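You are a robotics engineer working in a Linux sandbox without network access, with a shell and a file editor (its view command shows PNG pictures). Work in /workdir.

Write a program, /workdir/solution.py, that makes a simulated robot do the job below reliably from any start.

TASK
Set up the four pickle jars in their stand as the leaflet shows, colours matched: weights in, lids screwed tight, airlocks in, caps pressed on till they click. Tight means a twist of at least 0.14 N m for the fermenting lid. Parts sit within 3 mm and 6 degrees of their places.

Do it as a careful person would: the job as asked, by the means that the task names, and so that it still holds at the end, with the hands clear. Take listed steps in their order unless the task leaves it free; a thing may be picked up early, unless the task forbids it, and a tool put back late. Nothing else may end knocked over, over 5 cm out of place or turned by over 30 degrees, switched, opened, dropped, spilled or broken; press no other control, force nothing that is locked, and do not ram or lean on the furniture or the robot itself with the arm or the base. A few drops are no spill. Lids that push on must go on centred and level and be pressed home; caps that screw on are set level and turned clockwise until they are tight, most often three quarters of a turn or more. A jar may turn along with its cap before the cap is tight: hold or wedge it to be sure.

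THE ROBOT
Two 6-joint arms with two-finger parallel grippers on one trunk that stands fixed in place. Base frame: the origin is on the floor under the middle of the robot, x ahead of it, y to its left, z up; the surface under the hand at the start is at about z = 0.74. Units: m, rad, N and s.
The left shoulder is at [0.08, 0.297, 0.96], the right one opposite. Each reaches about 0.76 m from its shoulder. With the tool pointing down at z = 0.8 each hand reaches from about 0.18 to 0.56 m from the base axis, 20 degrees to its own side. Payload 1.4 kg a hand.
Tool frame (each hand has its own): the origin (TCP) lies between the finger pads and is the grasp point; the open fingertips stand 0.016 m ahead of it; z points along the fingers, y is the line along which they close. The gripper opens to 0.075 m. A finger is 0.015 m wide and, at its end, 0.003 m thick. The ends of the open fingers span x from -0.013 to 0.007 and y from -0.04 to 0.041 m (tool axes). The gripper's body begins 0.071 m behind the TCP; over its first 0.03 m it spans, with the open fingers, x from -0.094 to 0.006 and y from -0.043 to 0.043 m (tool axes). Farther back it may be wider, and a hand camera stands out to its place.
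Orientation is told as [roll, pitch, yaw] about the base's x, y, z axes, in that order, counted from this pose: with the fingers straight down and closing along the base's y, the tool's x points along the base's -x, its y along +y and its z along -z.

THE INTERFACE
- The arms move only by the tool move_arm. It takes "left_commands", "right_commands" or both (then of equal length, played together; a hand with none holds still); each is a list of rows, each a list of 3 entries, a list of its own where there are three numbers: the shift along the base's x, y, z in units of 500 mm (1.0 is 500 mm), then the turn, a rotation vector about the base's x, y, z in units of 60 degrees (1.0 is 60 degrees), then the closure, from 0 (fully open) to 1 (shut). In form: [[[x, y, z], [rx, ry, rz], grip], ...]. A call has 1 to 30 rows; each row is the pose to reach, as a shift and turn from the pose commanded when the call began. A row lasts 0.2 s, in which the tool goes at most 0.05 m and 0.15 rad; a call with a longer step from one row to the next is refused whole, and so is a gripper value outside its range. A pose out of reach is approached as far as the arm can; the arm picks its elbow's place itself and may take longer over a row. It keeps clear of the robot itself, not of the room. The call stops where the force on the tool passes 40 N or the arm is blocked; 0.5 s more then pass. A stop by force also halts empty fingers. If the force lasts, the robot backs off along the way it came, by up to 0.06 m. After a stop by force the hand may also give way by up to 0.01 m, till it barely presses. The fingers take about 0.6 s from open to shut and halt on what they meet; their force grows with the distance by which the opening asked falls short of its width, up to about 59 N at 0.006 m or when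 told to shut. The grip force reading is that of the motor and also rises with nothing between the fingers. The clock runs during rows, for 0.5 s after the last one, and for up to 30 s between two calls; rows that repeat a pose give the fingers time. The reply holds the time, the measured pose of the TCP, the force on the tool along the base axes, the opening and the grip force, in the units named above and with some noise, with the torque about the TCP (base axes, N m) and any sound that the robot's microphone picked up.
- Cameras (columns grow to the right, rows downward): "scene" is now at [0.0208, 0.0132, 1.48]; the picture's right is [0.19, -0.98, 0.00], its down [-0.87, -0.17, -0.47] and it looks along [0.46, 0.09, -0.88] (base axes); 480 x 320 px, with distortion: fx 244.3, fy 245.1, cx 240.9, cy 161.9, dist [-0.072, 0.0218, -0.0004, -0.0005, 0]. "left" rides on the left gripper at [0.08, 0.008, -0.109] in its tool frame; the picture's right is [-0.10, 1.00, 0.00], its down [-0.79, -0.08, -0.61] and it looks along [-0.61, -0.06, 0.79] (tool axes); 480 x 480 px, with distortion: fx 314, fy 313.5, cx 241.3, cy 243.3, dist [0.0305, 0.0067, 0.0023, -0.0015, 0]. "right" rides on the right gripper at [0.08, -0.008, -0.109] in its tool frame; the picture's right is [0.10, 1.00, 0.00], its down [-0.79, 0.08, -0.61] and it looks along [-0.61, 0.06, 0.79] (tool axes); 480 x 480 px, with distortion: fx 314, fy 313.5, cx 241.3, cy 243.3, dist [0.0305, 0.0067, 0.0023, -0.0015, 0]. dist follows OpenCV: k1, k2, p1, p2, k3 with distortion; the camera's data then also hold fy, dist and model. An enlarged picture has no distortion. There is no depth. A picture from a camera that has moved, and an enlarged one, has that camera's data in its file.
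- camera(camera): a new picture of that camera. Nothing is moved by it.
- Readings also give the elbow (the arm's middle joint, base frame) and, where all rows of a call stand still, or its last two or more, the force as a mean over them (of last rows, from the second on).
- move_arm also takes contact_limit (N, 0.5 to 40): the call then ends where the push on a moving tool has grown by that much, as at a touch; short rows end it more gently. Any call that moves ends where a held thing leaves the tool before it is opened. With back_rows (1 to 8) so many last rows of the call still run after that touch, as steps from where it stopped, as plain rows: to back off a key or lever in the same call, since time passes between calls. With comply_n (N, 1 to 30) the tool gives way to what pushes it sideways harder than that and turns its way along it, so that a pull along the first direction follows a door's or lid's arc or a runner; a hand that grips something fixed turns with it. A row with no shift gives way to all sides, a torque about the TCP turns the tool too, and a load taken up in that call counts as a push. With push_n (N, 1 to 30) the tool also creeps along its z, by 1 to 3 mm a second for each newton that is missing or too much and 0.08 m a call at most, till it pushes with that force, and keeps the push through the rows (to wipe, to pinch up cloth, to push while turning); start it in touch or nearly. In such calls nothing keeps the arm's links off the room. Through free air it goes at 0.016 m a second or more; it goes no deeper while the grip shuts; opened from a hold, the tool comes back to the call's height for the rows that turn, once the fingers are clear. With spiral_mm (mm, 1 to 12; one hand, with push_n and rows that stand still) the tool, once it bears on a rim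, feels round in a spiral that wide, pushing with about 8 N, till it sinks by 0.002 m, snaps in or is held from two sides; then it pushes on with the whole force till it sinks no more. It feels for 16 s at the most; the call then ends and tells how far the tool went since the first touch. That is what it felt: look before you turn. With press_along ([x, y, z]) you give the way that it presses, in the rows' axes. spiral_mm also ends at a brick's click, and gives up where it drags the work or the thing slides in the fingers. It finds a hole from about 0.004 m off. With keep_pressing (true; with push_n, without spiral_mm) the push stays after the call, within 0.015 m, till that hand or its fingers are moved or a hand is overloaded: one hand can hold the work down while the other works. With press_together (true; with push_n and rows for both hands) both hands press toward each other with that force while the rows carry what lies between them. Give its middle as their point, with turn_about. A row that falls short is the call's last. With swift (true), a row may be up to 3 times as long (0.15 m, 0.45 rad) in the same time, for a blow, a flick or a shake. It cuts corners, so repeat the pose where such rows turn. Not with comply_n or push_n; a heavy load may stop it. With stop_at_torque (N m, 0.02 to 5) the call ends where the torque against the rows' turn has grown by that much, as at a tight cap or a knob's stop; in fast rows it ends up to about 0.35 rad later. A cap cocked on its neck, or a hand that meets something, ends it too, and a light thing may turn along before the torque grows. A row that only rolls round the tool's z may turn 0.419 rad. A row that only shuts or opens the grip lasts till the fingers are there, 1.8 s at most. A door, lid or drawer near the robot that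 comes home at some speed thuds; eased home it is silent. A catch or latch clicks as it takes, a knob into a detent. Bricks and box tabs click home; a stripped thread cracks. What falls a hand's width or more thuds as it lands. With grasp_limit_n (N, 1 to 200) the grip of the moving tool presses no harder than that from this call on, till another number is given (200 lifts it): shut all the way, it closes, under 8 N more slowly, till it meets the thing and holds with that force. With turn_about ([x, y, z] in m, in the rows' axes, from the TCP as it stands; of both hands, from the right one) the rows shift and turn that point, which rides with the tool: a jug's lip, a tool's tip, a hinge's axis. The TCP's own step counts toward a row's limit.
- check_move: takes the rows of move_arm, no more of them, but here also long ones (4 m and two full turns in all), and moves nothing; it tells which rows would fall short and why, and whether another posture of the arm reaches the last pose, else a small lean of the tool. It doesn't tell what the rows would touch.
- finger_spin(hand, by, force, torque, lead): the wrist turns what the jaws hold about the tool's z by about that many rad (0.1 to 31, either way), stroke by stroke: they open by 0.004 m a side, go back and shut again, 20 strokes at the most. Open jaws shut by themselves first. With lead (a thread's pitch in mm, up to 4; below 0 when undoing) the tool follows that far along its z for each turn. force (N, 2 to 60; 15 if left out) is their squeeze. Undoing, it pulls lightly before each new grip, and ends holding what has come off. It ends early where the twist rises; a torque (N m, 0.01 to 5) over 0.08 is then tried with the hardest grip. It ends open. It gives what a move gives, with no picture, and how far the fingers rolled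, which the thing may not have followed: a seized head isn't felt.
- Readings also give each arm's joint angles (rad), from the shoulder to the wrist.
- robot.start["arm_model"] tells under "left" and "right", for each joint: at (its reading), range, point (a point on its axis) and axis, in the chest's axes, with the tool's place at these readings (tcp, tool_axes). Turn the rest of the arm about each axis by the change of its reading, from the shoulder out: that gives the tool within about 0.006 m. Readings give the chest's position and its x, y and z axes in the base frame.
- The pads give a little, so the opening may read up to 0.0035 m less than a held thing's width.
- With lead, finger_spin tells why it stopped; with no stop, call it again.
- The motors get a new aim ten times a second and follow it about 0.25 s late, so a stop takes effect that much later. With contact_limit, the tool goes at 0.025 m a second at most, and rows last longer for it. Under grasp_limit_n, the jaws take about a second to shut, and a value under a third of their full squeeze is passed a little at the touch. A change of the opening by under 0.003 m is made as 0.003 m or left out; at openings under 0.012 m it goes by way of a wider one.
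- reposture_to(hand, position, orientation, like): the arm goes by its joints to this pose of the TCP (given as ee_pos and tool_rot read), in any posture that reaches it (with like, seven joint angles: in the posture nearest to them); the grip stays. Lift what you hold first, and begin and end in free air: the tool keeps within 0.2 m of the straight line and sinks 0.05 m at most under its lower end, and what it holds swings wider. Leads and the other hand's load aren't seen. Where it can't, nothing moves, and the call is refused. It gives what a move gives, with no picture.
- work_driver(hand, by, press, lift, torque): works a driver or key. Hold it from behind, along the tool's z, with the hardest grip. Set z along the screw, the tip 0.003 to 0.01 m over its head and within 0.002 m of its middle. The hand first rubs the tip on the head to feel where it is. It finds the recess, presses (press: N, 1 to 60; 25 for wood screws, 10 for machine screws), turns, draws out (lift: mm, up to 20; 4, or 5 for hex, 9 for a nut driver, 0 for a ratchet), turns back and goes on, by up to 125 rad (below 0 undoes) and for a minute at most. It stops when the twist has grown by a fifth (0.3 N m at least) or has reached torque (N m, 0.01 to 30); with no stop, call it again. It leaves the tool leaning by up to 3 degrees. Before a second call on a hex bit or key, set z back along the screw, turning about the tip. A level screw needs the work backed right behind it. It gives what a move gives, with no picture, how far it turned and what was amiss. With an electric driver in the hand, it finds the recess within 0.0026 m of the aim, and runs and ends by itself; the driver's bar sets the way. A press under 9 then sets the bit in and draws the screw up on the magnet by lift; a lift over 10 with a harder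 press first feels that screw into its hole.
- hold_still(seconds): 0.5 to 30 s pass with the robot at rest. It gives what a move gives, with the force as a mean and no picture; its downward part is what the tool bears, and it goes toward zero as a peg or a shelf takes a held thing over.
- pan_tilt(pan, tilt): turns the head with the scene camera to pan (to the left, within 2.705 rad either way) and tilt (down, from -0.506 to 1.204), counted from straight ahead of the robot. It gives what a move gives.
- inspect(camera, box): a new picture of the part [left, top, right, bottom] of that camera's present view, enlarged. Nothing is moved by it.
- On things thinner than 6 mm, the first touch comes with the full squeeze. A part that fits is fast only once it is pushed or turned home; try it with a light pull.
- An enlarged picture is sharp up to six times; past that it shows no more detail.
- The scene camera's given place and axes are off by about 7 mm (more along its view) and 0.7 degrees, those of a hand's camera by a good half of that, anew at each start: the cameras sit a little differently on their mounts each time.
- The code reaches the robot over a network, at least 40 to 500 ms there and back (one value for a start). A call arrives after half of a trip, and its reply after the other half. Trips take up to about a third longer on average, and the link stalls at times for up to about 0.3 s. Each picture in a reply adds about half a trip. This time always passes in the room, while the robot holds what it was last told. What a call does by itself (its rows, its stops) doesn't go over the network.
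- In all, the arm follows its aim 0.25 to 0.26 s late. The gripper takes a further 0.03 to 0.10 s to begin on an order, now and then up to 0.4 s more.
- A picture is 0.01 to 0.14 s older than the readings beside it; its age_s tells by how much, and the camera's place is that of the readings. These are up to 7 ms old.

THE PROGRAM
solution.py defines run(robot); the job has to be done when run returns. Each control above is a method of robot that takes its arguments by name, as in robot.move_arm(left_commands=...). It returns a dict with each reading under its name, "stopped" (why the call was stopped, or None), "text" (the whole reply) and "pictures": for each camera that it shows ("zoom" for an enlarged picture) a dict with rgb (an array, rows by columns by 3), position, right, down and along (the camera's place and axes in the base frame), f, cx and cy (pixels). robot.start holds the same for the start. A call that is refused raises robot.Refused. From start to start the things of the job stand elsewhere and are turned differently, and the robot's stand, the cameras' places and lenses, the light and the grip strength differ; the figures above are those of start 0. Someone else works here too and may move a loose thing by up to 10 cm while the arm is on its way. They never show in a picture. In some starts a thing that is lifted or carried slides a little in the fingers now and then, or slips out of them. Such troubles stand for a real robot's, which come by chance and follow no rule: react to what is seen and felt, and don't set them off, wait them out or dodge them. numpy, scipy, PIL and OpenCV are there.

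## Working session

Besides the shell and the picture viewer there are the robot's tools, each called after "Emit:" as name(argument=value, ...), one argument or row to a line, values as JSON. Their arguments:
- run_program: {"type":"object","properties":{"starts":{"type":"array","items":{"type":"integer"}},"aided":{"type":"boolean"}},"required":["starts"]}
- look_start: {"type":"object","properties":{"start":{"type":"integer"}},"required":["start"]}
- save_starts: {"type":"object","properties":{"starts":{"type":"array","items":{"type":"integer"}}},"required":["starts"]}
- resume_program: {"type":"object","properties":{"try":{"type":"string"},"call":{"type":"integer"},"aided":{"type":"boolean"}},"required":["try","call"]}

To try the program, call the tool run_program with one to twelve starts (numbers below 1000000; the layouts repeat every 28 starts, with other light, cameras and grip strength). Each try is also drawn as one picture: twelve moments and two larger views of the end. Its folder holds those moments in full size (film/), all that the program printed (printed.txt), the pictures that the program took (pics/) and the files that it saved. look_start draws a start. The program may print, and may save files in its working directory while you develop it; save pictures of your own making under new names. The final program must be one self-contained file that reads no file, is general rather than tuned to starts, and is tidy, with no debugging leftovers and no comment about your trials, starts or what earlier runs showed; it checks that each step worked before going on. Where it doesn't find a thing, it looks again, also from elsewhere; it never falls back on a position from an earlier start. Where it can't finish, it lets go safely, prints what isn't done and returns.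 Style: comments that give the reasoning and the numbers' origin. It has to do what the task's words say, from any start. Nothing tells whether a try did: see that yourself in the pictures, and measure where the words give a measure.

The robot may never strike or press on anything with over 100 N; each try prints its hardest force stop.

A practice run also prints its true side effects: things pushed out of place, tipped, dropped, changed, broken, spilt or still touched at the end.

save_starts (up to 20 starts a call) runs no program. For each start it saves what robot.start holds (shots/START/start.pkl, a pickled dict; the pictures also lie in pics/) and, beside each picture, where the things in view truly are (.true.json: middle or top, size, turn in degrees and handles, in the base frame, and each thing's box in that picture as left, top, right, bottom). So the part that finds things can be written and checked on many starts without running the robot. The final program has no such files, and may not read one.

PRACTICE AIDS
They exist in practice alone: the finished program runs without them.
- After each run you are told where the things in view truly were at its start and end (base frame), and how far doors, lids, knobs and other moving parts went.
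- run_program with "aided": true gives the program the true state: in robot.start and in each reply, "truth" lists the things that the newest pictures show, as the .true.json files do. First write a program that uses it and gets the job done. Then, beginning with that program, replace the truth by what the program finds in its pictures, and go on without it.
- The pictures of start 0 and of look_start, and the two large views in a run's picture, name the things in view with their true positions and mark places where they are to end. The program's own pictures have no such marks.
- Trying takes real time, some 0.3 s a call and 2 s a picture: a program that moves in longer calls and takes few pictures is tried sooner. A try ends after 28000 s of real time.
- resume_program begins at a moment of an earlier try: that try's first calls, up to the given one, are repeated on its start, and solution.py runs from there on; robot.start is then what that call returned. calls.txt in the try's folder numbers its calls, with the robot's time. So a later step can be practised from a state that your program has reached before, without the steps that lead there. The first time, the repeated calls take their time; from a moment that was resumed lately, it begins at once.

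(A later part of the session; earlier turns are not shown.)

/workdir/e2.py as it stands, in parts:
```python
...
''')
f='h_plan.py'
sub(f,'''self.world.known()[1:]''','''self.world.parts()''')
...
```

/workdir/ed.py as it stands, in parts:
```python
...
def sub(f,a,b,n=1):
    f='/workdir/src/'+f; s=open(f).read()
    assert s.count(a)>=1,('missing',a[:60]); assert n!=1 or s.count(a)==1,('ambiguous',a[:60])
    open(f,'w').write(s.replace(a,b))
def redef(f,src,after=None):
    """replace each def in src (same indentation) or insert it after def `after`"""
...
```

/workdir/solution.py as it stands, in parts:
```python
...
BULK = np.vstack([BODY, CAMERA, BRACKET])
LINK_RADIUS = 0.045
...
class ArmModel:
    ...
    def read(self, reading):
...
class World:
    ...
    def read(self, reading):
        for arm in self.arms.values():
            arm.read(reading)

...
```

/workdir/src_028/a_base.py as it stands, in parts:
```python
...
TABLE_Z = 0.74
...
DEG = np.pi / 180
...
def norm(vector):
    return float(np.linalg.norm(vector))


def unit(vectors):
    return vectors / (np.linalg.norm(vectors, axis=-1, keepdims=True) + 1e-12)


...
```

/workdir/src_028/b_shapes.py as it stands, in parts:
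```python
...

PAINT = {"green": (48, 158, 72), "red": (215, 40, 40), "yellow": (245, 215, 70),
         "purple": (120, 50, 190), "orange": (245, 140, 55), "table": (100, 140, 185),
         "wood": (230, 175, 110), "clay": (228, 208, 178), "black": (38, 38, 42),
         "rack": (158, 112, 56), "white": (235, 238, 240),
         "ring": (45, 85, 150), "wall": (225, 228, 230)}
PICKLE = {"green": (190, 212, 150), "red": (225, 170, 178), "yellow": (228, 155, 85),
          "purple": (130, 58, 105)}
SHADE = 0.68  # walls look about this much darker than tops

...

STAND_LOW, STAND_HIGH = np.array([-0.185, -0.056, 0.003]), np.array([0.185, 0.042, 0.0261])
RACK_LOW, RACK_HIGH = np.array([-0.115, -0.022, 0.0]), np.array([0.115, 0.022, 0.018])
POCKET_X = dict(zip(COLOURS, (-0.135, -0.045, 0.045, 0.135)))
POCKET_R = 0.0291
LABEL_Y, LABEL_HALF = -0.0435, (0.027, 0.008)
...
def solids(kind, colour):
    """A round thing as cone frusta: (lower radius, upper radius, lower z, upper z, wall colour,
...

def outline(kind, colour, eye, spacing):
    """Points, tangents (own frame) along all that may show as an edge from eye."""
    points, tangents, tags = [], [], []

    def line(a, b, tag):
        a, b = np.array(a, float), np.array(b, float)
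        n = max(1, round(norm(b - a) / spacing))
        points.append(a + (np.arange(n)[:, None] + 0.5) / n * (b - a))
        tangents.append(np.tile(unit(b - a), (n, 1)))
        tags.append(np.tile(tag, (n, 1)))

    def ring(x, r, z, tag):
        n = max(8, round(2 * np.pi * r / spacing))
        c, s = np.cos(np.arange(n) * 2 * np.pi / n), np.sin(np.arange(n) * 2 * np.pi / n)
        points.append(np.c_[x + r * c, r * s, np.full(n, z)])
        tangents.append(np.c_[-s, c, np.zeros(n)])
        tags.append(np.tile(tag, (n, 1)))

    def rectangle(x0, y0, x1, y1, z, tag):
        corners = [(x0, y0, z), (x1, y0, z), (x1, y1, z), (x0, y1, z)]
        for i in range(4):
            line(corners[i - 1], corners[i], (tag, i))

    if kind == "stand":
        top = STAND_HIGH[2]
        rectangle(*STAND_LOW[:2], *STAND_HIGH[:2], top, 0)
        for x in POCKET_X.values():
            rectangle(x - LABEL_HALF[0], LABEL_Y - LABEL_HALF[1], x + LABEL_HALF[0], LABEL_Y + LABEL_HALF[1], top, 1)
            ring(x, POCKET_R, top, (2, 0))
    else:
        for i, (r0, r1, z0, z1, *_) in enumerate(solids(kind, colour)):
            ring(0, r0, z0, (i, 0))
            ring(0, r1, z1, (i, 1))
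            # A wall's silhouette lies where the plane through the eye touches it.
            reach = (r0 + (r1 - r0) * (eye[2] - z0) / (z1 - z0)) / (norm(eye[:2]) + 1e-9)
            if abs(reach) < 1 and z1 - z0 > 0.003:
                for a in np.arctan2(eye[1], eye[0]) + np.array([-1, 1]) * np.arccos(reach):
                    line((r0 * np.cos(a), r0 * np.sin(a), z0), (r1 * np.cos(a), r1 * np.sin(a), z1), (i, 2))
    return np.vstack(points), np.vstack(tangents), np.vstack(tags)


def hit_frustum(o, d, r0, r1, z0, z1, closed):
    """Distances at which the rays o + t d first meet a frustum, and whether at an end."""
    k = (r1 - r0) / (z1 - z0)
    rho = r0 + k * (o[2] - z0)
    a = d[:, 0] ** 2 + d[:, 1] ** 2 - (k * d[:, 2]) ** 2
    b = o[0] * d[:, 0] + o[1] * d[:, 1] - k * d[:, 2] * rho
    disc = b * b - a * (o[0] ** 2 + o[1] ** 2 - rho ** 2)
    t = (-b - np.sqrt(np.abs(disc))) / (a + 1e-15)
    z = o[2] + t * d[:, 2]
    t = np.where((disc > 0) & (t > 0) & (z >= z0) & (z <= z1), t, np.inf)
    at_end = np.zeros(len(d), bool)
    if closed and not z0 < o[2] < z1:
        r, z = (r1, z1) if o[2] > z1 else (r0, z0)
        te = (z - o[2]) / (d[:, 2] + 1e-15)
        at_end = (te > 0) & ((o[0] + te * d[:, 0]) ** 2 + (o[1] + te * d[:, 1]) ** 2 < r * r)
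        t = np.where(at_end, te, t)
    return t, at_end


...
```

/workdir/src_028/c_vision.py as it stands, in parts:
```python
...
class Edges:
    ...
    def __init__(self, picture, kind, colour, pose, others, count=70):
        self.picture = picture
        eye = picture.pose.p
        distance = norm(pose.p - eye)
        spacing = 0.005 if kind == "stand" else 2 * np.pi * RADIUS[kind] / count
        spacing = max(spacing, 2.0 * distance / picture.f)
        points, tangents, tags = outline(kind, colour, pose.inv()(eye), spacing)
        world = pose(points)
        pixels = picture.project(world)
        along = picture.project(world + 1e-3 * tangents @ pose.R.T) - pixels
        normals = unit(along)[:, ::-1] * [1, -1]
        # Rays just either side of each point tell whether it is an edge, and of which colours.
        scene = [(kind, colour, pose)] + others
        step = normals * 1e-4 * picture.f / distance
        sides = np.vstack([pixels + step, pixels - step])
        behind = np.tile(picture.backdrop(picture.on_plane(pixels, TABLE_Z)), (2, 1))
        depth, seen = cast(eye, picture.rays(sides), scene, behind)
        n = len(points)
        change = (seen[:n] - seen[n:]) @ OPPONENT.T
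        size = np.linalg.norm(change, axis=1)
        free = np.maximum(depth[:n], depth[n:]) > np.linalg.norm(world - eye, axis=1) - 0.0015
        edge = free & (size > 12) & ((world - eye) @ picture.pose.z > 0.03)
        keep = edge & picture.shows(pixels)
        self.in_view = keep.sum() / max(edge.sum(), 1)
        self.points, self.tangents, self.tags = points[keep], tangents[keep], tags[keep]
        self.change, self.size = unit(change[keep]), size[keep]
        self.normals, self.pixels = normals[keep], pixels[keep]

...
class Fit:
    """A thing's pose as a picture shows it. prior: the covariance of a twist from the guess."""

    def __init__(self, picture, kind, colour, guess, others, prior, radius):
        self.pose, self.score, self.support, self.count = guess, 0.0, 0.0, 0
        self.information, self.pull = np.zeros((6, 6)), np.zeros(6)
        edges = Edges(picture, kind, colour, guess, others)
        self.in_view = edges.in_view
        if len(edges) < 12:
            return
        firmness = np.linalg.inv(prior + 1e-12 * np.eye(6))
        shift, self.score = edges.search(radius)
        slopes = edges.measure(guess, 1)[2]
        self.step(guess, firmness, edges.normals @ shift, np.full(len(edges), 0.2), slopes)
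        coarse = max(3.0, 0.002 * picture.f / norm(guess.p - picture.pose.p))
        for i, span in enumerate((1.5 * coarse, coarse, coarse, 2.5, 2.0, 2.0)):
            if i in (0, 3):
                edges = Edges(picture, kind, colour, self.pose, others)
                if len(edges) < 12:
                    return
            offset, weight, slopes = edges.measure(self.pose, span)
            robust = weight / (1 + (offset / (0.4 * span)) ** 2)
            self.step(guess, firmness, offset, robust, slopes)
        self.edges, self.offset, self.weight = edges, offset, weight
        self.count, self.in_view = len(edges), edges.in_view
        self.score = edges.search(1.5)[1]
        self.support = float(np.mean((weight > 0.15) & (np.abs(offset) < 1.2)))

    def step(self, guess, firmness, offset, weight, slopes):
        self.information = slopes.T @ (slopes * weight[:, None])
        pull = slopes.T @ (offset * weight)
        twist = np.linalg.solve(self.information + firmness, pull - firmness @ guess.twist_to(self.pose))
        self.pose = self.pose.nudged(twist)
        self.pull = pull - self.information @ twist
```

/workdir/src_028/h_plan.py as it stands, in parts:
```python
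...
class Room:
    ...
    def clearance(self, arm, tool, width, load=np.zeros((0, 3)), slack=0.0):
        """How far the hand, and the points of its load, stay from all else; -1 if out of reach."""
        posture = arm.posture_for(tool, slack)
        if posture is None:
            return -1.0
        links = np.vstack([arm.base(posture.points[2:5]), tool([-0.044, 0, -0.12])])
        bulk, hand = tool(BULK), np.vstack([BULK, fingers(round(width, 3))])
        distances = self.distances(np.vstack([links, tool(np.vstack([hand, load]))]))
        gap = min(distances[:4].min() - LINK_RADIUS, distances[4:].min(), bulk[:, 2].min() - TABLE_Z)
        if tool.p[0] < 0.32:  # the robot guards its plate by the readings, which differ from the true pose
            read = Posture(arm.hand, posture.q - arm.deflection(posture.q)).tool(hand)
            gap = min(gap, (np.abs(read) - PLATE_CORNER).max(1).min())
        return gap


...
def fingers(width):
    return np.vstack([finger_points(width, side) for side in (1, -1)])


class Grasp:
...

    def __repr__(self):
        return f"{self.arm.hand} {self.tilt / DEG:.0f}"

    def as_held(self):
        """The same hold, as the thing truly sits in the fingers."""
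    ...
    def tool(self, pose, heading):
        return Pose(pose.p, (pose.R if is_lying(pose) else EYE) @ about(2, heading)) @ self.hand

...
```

```bash
cd /workdir && cp -r src src_028b && cat > /tmp/a.py <<'EOF'
from ed import *
# ---- a_base
p='/workdir/src/a_base.py'; s=open(p).read()
s='''"""Sets up four pickle jars in their stand, in the leaflet's order: jars, weights, lids, airlocks, caps.

The arms' readings are off by more than these parts' play, so everything is placed by sight: known
shapes are fitted to the edges in the pictures, and one filter learns from these fits where the things,
the cameras and the hands truly are. Each step is checked by sight, touch or sound. After a mishap the
program looks round again and goes on from what it finds.

Units are m, rad, N and s; poses are in the base frame unless said otherwise.
"""

'''+s
open(p,'w').write(s)
# ---- b_shapes
sub('b_shapes.py','''PAINT = {"green": (48, 158, 72), "red": (215, 40, 40), "yellow": (245, 215, 70),
         "purple": (120, 50, 190), "orange": (245, 140, 55), "table": (100, 140, 185),
         "wood": (230, 175, 110), "clay": (228, 208, 178), "black": (38, 38, 42),
         "rack": (158, 112, 56), "white": (235, 238, 240),
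         "ring": (45, 85, 150), "wall": (225, 228, 230)}
PICKLE = {"green": (190, 212, 150), "red": (225, 170, 178), "yellow": (228, 155, 85),
          "purple": (130, 58, 105)}
''','''# Colours (RGB) of lit tops, sampled from pictures. The pickles: cabbage, radish, carrot, beetroot.
PAINT = {"green": (48, 158, 72), "red": (215, 40, 40), "yellow": (245, 215, 70), "purple": (120, 50, 190),
         "orange": (245, 140, 55), "wood": (230, 175, 110), "clay": (228, 208, 178), "rack": (158, 112, 56),
         "black": (38, 38, 42), "white": (235, 238, 240), "ring": (45, 85, 150),
         "table": (100, 140, 185), "wall": (225, 228, 230)}
PICKLE = {"green": (190, 212, 150), "red": (225, 170, 178), "yellow": (228, 155, 85), "purple": (130, 58, 105)}
''')
sub('b_shapes.py','''STAND_LOW, STAND_HIGH =''','''# The stand and the empty rack are boxes. The stand has a round pocket behind each coloured label.
STAND_LOW, STAND_HIGH =''')
redef('b_shapes.py','''
def outline(kind, colour, eye, spacing):
    """Points and tangents (own frame) along all that may show as an edge from eye."""
    points, tangents = [], []

    def line(a, b):
        a, b = np.array(a, float), np.array(b, float)
        n = max(1, round(norm(b - a) / spacing))
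        points.append(a + (np.arange(n)[:, None] + 0.5) / n * (b - a))
        tangents.append(np.tile(unit(b - a), (n, 1)))

    def ring(x, r, z):
        n = max(8, round(2 * np.pi * r / spacing))
        c, s = np.cos(np.arange(n) * 2 * np.pi / n), np.sin(np.arange(n) * 2 * np.pi / n)
        points.append(np.c_[x + r * c, r * s, np.full(n, z)])
        tangents.append(np.c_[-s, c, np.zeros(n)])

    def rectangle(x0, y0, x1, y1, z):
        corners = [(x0, y0, z), (x1, y0, z), (x1, y1, z), (x0, y1, z)]
        for i in range(4):
            line(corners[i - 1], corners[i])

    if kind == "stand":
        top = STAND_HIGH[2]
        rectangle(*STAND_LOW[:2], *STAND_HIGH[:2], top)
        for x in POCKET_X.values():
            rectangle(x - LABEL_HALF[0], LABEL_Y - LABEL_HALF[1], x + LABEL_HALF[0], LABEL_Y + LABEL_HALF[1], top)
            ring(x, POCKET_R, top)
    else:
        for r0, r1, z0, z1, *_ in solids(kind, colour):
            ring(0, r0, z0)
            ring(0, r1, z1)
            # A wall's silhouette lies where the plane through the eye touches it.
            reach = (r0 + (r1 - r0) * (eye[2] - z0) / (z1 - z0)) / (norm(eye[:2]) + 1e-9)
            if abs(reach) < 1 and z1 - z0 > 0.003:
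                for a in np.arctan2(eye[1], eye[0]) + np.array([-1, 1]) * np.arccos(reach):
                    line((r0 * np.cos(a), r0 * np.sin(a), z0), (r1 * np.cos(a), r1 * np.sin(a), z1))
    return np.vstack(points), np.vstack(tangents)
''')
sub('b_shapes.py','''    disc = b * b - a * (o[0] ** 2 + o[1] ** 2 - rho ** 2)
    t = (-b - np.sqrt(np.abs(disc))) / (a + 1e-15)''','''    square = b * b - a * (o[0] ** 2 + o[1] ** 2 - rho ** 2)
    t = (-b - np.sqrt(np.abs(square))) / (a + 1e-15)''')
sub('b_shapes.py','(disc > 0)','(square > 0)')
# ---- c_vision
sub('c_vision.py','points, tangents, tags = outline','points, tangents = outline')
sub('c_vision.py','''        self.points, self.tangents, self.tags = points[keep], tangents[keep], tags[keep]
        self.change, self.size = unit(change[keep]), size[keep]
        self.normals, self.pixels = normals[keep], pixels[keep]''','''        self.points, self.normals, self.pixels = points[keep], normals[keep], pixels[keep]
        self.change, self.size = unit(change[keep]), size[keep]''')
sub('c_vision.py','self.pose, self.score, self.support, self.count = guess, 0.0, 0.0, 0','self.pose, self.score, self.count = guess, 0.0, 0')
sub('c_vision.py','''        self.edges, self.offset, self.weight = edges, offset, weight
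''','')
sub('c_vision.py','''        self.support = float(np.mean((weight > 0.15) & (np.abs(offset) < 1.2)))
''','')
sub('c_vision.py','''    """A thing's pose as a picture shows it. prior: the covariance of a twist from the guess."""
''','''    """A thing's pose as a picture shows it. prior: the covariance of a twist from the guess; radius: of the
    search (pixels). score tells from 0 to 1 how well its edges show, and count how many points it has on them."""
''')
sub('c_vision.py','''        for i, span in enumerate((1.5 * coarse, coarse, coarse, 2.5, 2.0, 2.0)):''','''        for i, span in enumerate((1.5 * coarse, coarse, coarse, 2.5, 2.0, 2.0)):  # ever nearer edges count''')
sub('c_vision.py','''    def step(self, guess, firmness, offset, weight, slopes):
''','''    def step(self, guess, firmness, offset, weight, slopes):
        """One round of least squares. information and pull keep what the picture alone says."""
''')
# ---- h_plan
sub('h_plan.py','''        bulk, hand = tool(BULK), np.vstack([BULK, fingers(round(width, 3))])
        distances = self.distances(np.vstack([links, tool(np.vstack([hand, load]))]))
        gap = min(distances[:4].min() - LINK_RADIUS, distances[4:].min(), bulk[:, 2].min() - TABLE_Z)''','''        hand, lowest = np.vstack([BULK, fingers(round(width, 3))]), tool(np.vstack([BULK, load]))[:, 2].min()
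        distances = self.distances(np.vstack([links, tool(np.vstack([hand, load]))]))
        gap = min(distances[:4].min() - LINK_RADIUS, distances[4:].min(), lowest - TABLE_Z)''')
sub('h_plan.py','''    def __repr__(self):
        return f"{self.arm.hand} {self.tilt / DEG:.0f}"

''','')
open('/workdir/dev.py','a').write('Grasp.__repr__ = lambda self: f"{self.arm.hand} {self.tilt / DEG:.0f}"\n')
EOF
python3 - < /tmp/a.py && python3 mk.py final && awk 'length>120{print FILENAME":"FNR": "length": "$0}' src/*.py | grep -v "trace(" | cut -c1-230; python3 -m pyflakes solution.py 2>&1 | head
```

```text
src/d_model.py:20: 133: FINGER_EDGE = ((0.016, -0.005), (0.008, -0.013), (0.0, -0.021), (-0.01, -0.031), (-0.02, -0.041), (-0.033, -0.059), (-0.046, -0.092))
src/d_model.py:107: 132: CAMERA = np.array([(x, y, z) for x, z in ((0.068, -0.122), (0.084, -0.105), (0.1, -0.119), (0.084, -0.135)) for y in (-0.02, 0.02)])
src/f_survey.py:19: 126:            + np.square((strength - own_strength) / (0.13 + 0.22 * own_strength)) + np.square(np.log(value / own_value) / 0.4))
src/f_survey.py:110: 121:         return Block(pose((STAND_LOW + STAND_HIGH) / 2), np.arctan2(*pose.R[1::-1, 0]), (STAND_HIGH - STAND_LOW)[:2] / 2,
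src/f_survey.py:135: 123:         return self.stand if kind == "stand" else next((thing for thing in self.known(kind) if thing.seat == colour), None)
src/f_survey.py:224: 126:         least = np.interp(radius * distance / picture.f, (0.015, 0.04), (0.62, 0.75) if thing is self.stand else (SEEN, 0.65))
src/f_survey.py:227: 124:             clear = fit.in_view > 0.7 and fit.count >= 40 and self.unhidden(eye, thing) and not (seated and fit.score > 0.3)
src/f_survey.py:242: 137:         points = thing.pose(lattice((-0.7, 0.7), (-0.7, 0.7), (0.2, 0.9)) * [RADIUS[thing.kind], RADIUS[thing.kind], HEIGHT[thing.kind]])
src/f_survey.py:248: 130:         radius, poses = 0.008 * picture.f / norm(thing.middle - picture.pose.p), (thing.pose, end_for_end(thing.kind, thing.pose))
src/f_survey.py:249: 129:         own, other = (Fit(picture, thing.kind, thing.colour, pose, self.scene(thing), spread(0.004, 0.002, DEG, 3 * DEG), radius)
src/f_survey.py:308: 131:             cv2.fillConvexPoly(brown, cv2.convexHull(picture.project(thing.pose(envelope(thing.kind, 0.005))).astype(np.int32)), 0)
src/f_survey.py:311: 122:         count, labels, stats, middles = cv2.connectedComponentsWithStats(cv2.morphologyEx(brown, cv2.MORPH_OPEN, disc(4)))
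src/f_survey.py:331: 127:                     guesses.append(Pose((first + last) / 2 - R @ [(POCKET_X[a] + POCKET_X[b]) / 2, LABEL_Y, STAND_HIGH[2]], R))
src/f_survey.py:332: 135:             fits = [Fit(picture, "stand", None, guess, self.scene(self.stand), spread(0.02, 0.01, DEG, 0.05), 20) for guess in guesses]
src/f_survey.py:338: 123:             flat = Pose(picture.on_plane(picture.project(best.pose.p), TABLE_Z), rot(swing(best.pose.z, UP)) @ best.pose.R)
src/f_survey.py:344: 124:         paint = PICKLE[colour] if kind == "jar" else PAINT[colour or {"weight": "clay", "cap": "orange"}.get(kind, "white")]
src/f_survey.py:360: 127:         return any(thing.holder is None and block_of(thing).outside(axis).min() < 0.5 * RADIUS[kind] for thing in self.known())
src/f_survey.py:404: 124:         for kinds, least in ((("lid", "cap", "weight"), FOUND + 0.08), (("jar", "airlock", "lid", "cap", "weight"), FOUND)):
src/f_survey.py:405: 123:             for kind, colour in dict.fromkeys((t.kind, t.colour) for kind in kinds for t in self.things if t.kind == kind):
src/g_control.py:132: 126:                 cost = norm(error - slopes @ step) ** 2 + norm(slopes[:, some] * SCATTER[some]) ** 2 + step @ step / 0.05 ** 2
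src/g_control.py:175: 127:             self.world.read(self.world.robot.reposture_to(hand=self.hand, position=list(self.aim.p), orientation=list(angles)))
src/h_plan.py:27: 126: TRUNK = [Block((0, 0), 0, PLATE_CORNER[:2], PLATE_CORNER[2])] + [Block(yaw_axis(hand), 0, (0, 0), 1.0, 0.07) for hand in SIDE]
src/h_plan.py:35: 121:         corners = table.middle + (lattice((-1, 1), (-1, 1), [0])[:, :2] * table.half) @ about(2, table.heading)[:2, :2].T
src/h_plan.py:41: 129:             np.array([getattr(block, name) for block in self.blocks]) for name in ("middle", "half", "top", "radius", "heading"))
src/h_plan.py:46: 123:         u, v = np.abs(x * self.cos + y * self.sin) - self.half[:, 0], np.abs(y * self.cos - x * self.sin) - self.half[:, 1]
src/h_plan.py:108: 128:             if gap > NEAR and room.clearance(self.arm, tool.moved(UP * self.rise(pose)), self.hold.opening, slack=slack) > NEAR:
src/h_plan.py:122: 130:         runs = [[heading for heading, _ in run] for ok, run in itertools.groupby(zip(headings, free), lambda each: each[1]) if ok]
src/h_plan.py:154: 128:         overs = [np.r_[end[0] + np.clip(0.25 - end[0], -pull, pull), end[1], max(end[2], height), end[3:5], end[5] - lean * DEG]
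src/h_plan.py:163: 122:                 return [from_polar(arm, a + part * (b - a)) for a, b in zip(corners, corners[1:]) if steps(a, b, 1) > 1e-4
src/h_plan.py:179: 132:         return sum(other is thing and used.arm is grasp.arm and abs(used.tilt - grasp.tilt) < 8 * DEG for other, used in self.tried)
src/h_plan.py:186: 121:         return [Grasp(arm, kind, tilt * DEG, hold, **options) for arm in self.world.arms.values() for tilt in hold.tilts]
src/h_plan.py:261: 140:             shifts = list(itertools.takewhile(lambda shift: room.distances(thing.pose.p + shift[None]) > RADIUS[thing.kind] + NEAR, shifts))
src/h_plan.py:263: 131:             enough = next((i + 2 for i, shift in enumerate(shifts[:-1]) if self.choices(grasps, room, thing.pose.moved(shift))), 0)
src/h_plan.py:267: 125:                     legs.append(Leg(cost + 20 * norm(shift), grasp, tool, tool.moved(shift), thing.pose.moved(shift), False))
src/h_plan.py:312: 123:             poses += [lying(point, heading, thing.kind) for point in places[:6] for heading in np.arange(0, 360, 45) * DEG]
src/h_plan.py:328: 126:                 rest = REGRASP + min((cost + onward.get(grasp, np.inf) for grasp, (cost, _) in holds.items()), default=np.inf)
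src/i_job.py:87: 125:                     self.travel(arm, from_polar(arm, [out, side * bearing * DEG, height, side * turn * DEG, 0, -tilt * DEG]))
src/i_job.py:111: 122:             if not thing.holder and (verdict is False or thing.parent in lost or (thing is self.doubted and not verdict)):
src/i_job.py:155: 129:         return [colour for colour in COLOURS if all(self.done(each, colour) for each in earlier) and not self.done(kind, colour)]
src/i_job.py:172: 124:         pairs = [(thing, colour) for thing in loose for colour in goals if thing.colour in (None, colour) and starts[thing]]
src/i_job.py:177: 134:         legs = {(thing, colour): planner.direct(starts[thing], ends(starts[thing], colour), goals[colour]) for thing, colour in pairs}
src/i_job.py:181: 121:             return min(sum(other[i] is pair[i] for other in direct) for i in (0, 1)), min(leg.cost for leg in legs[pair])
src/i_job.py:186: 140:             yield thing, colour, planner.cheapest(thing, planner.indirect(thing, grasps[thing], starts[thing], ends(grasps[thing], colour)))
src/i_job.py:280: 134:             pose = lying(thing.middle, np.arctan2(*pose.z[1::-1]), thing.kind) if is_lying(pose) else Pose(np.r_[pose.p[:2], TABLE_Z])
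src/i_job.py:286: 148:         thing.put(self.seat_pose(thing.kind, thing.seat).moved(UP * unsure / 2), spread(seat.play, 0.0004 + unsure / 2, (0.3 + 300 * unsure) * DEG),
src/i_job.py:360: 122:         """The jar leaves a weight over 2 mm of play, so it is let go in the very middle, and anew if it then lies off."""
python3.13: No module named pyflakes
```

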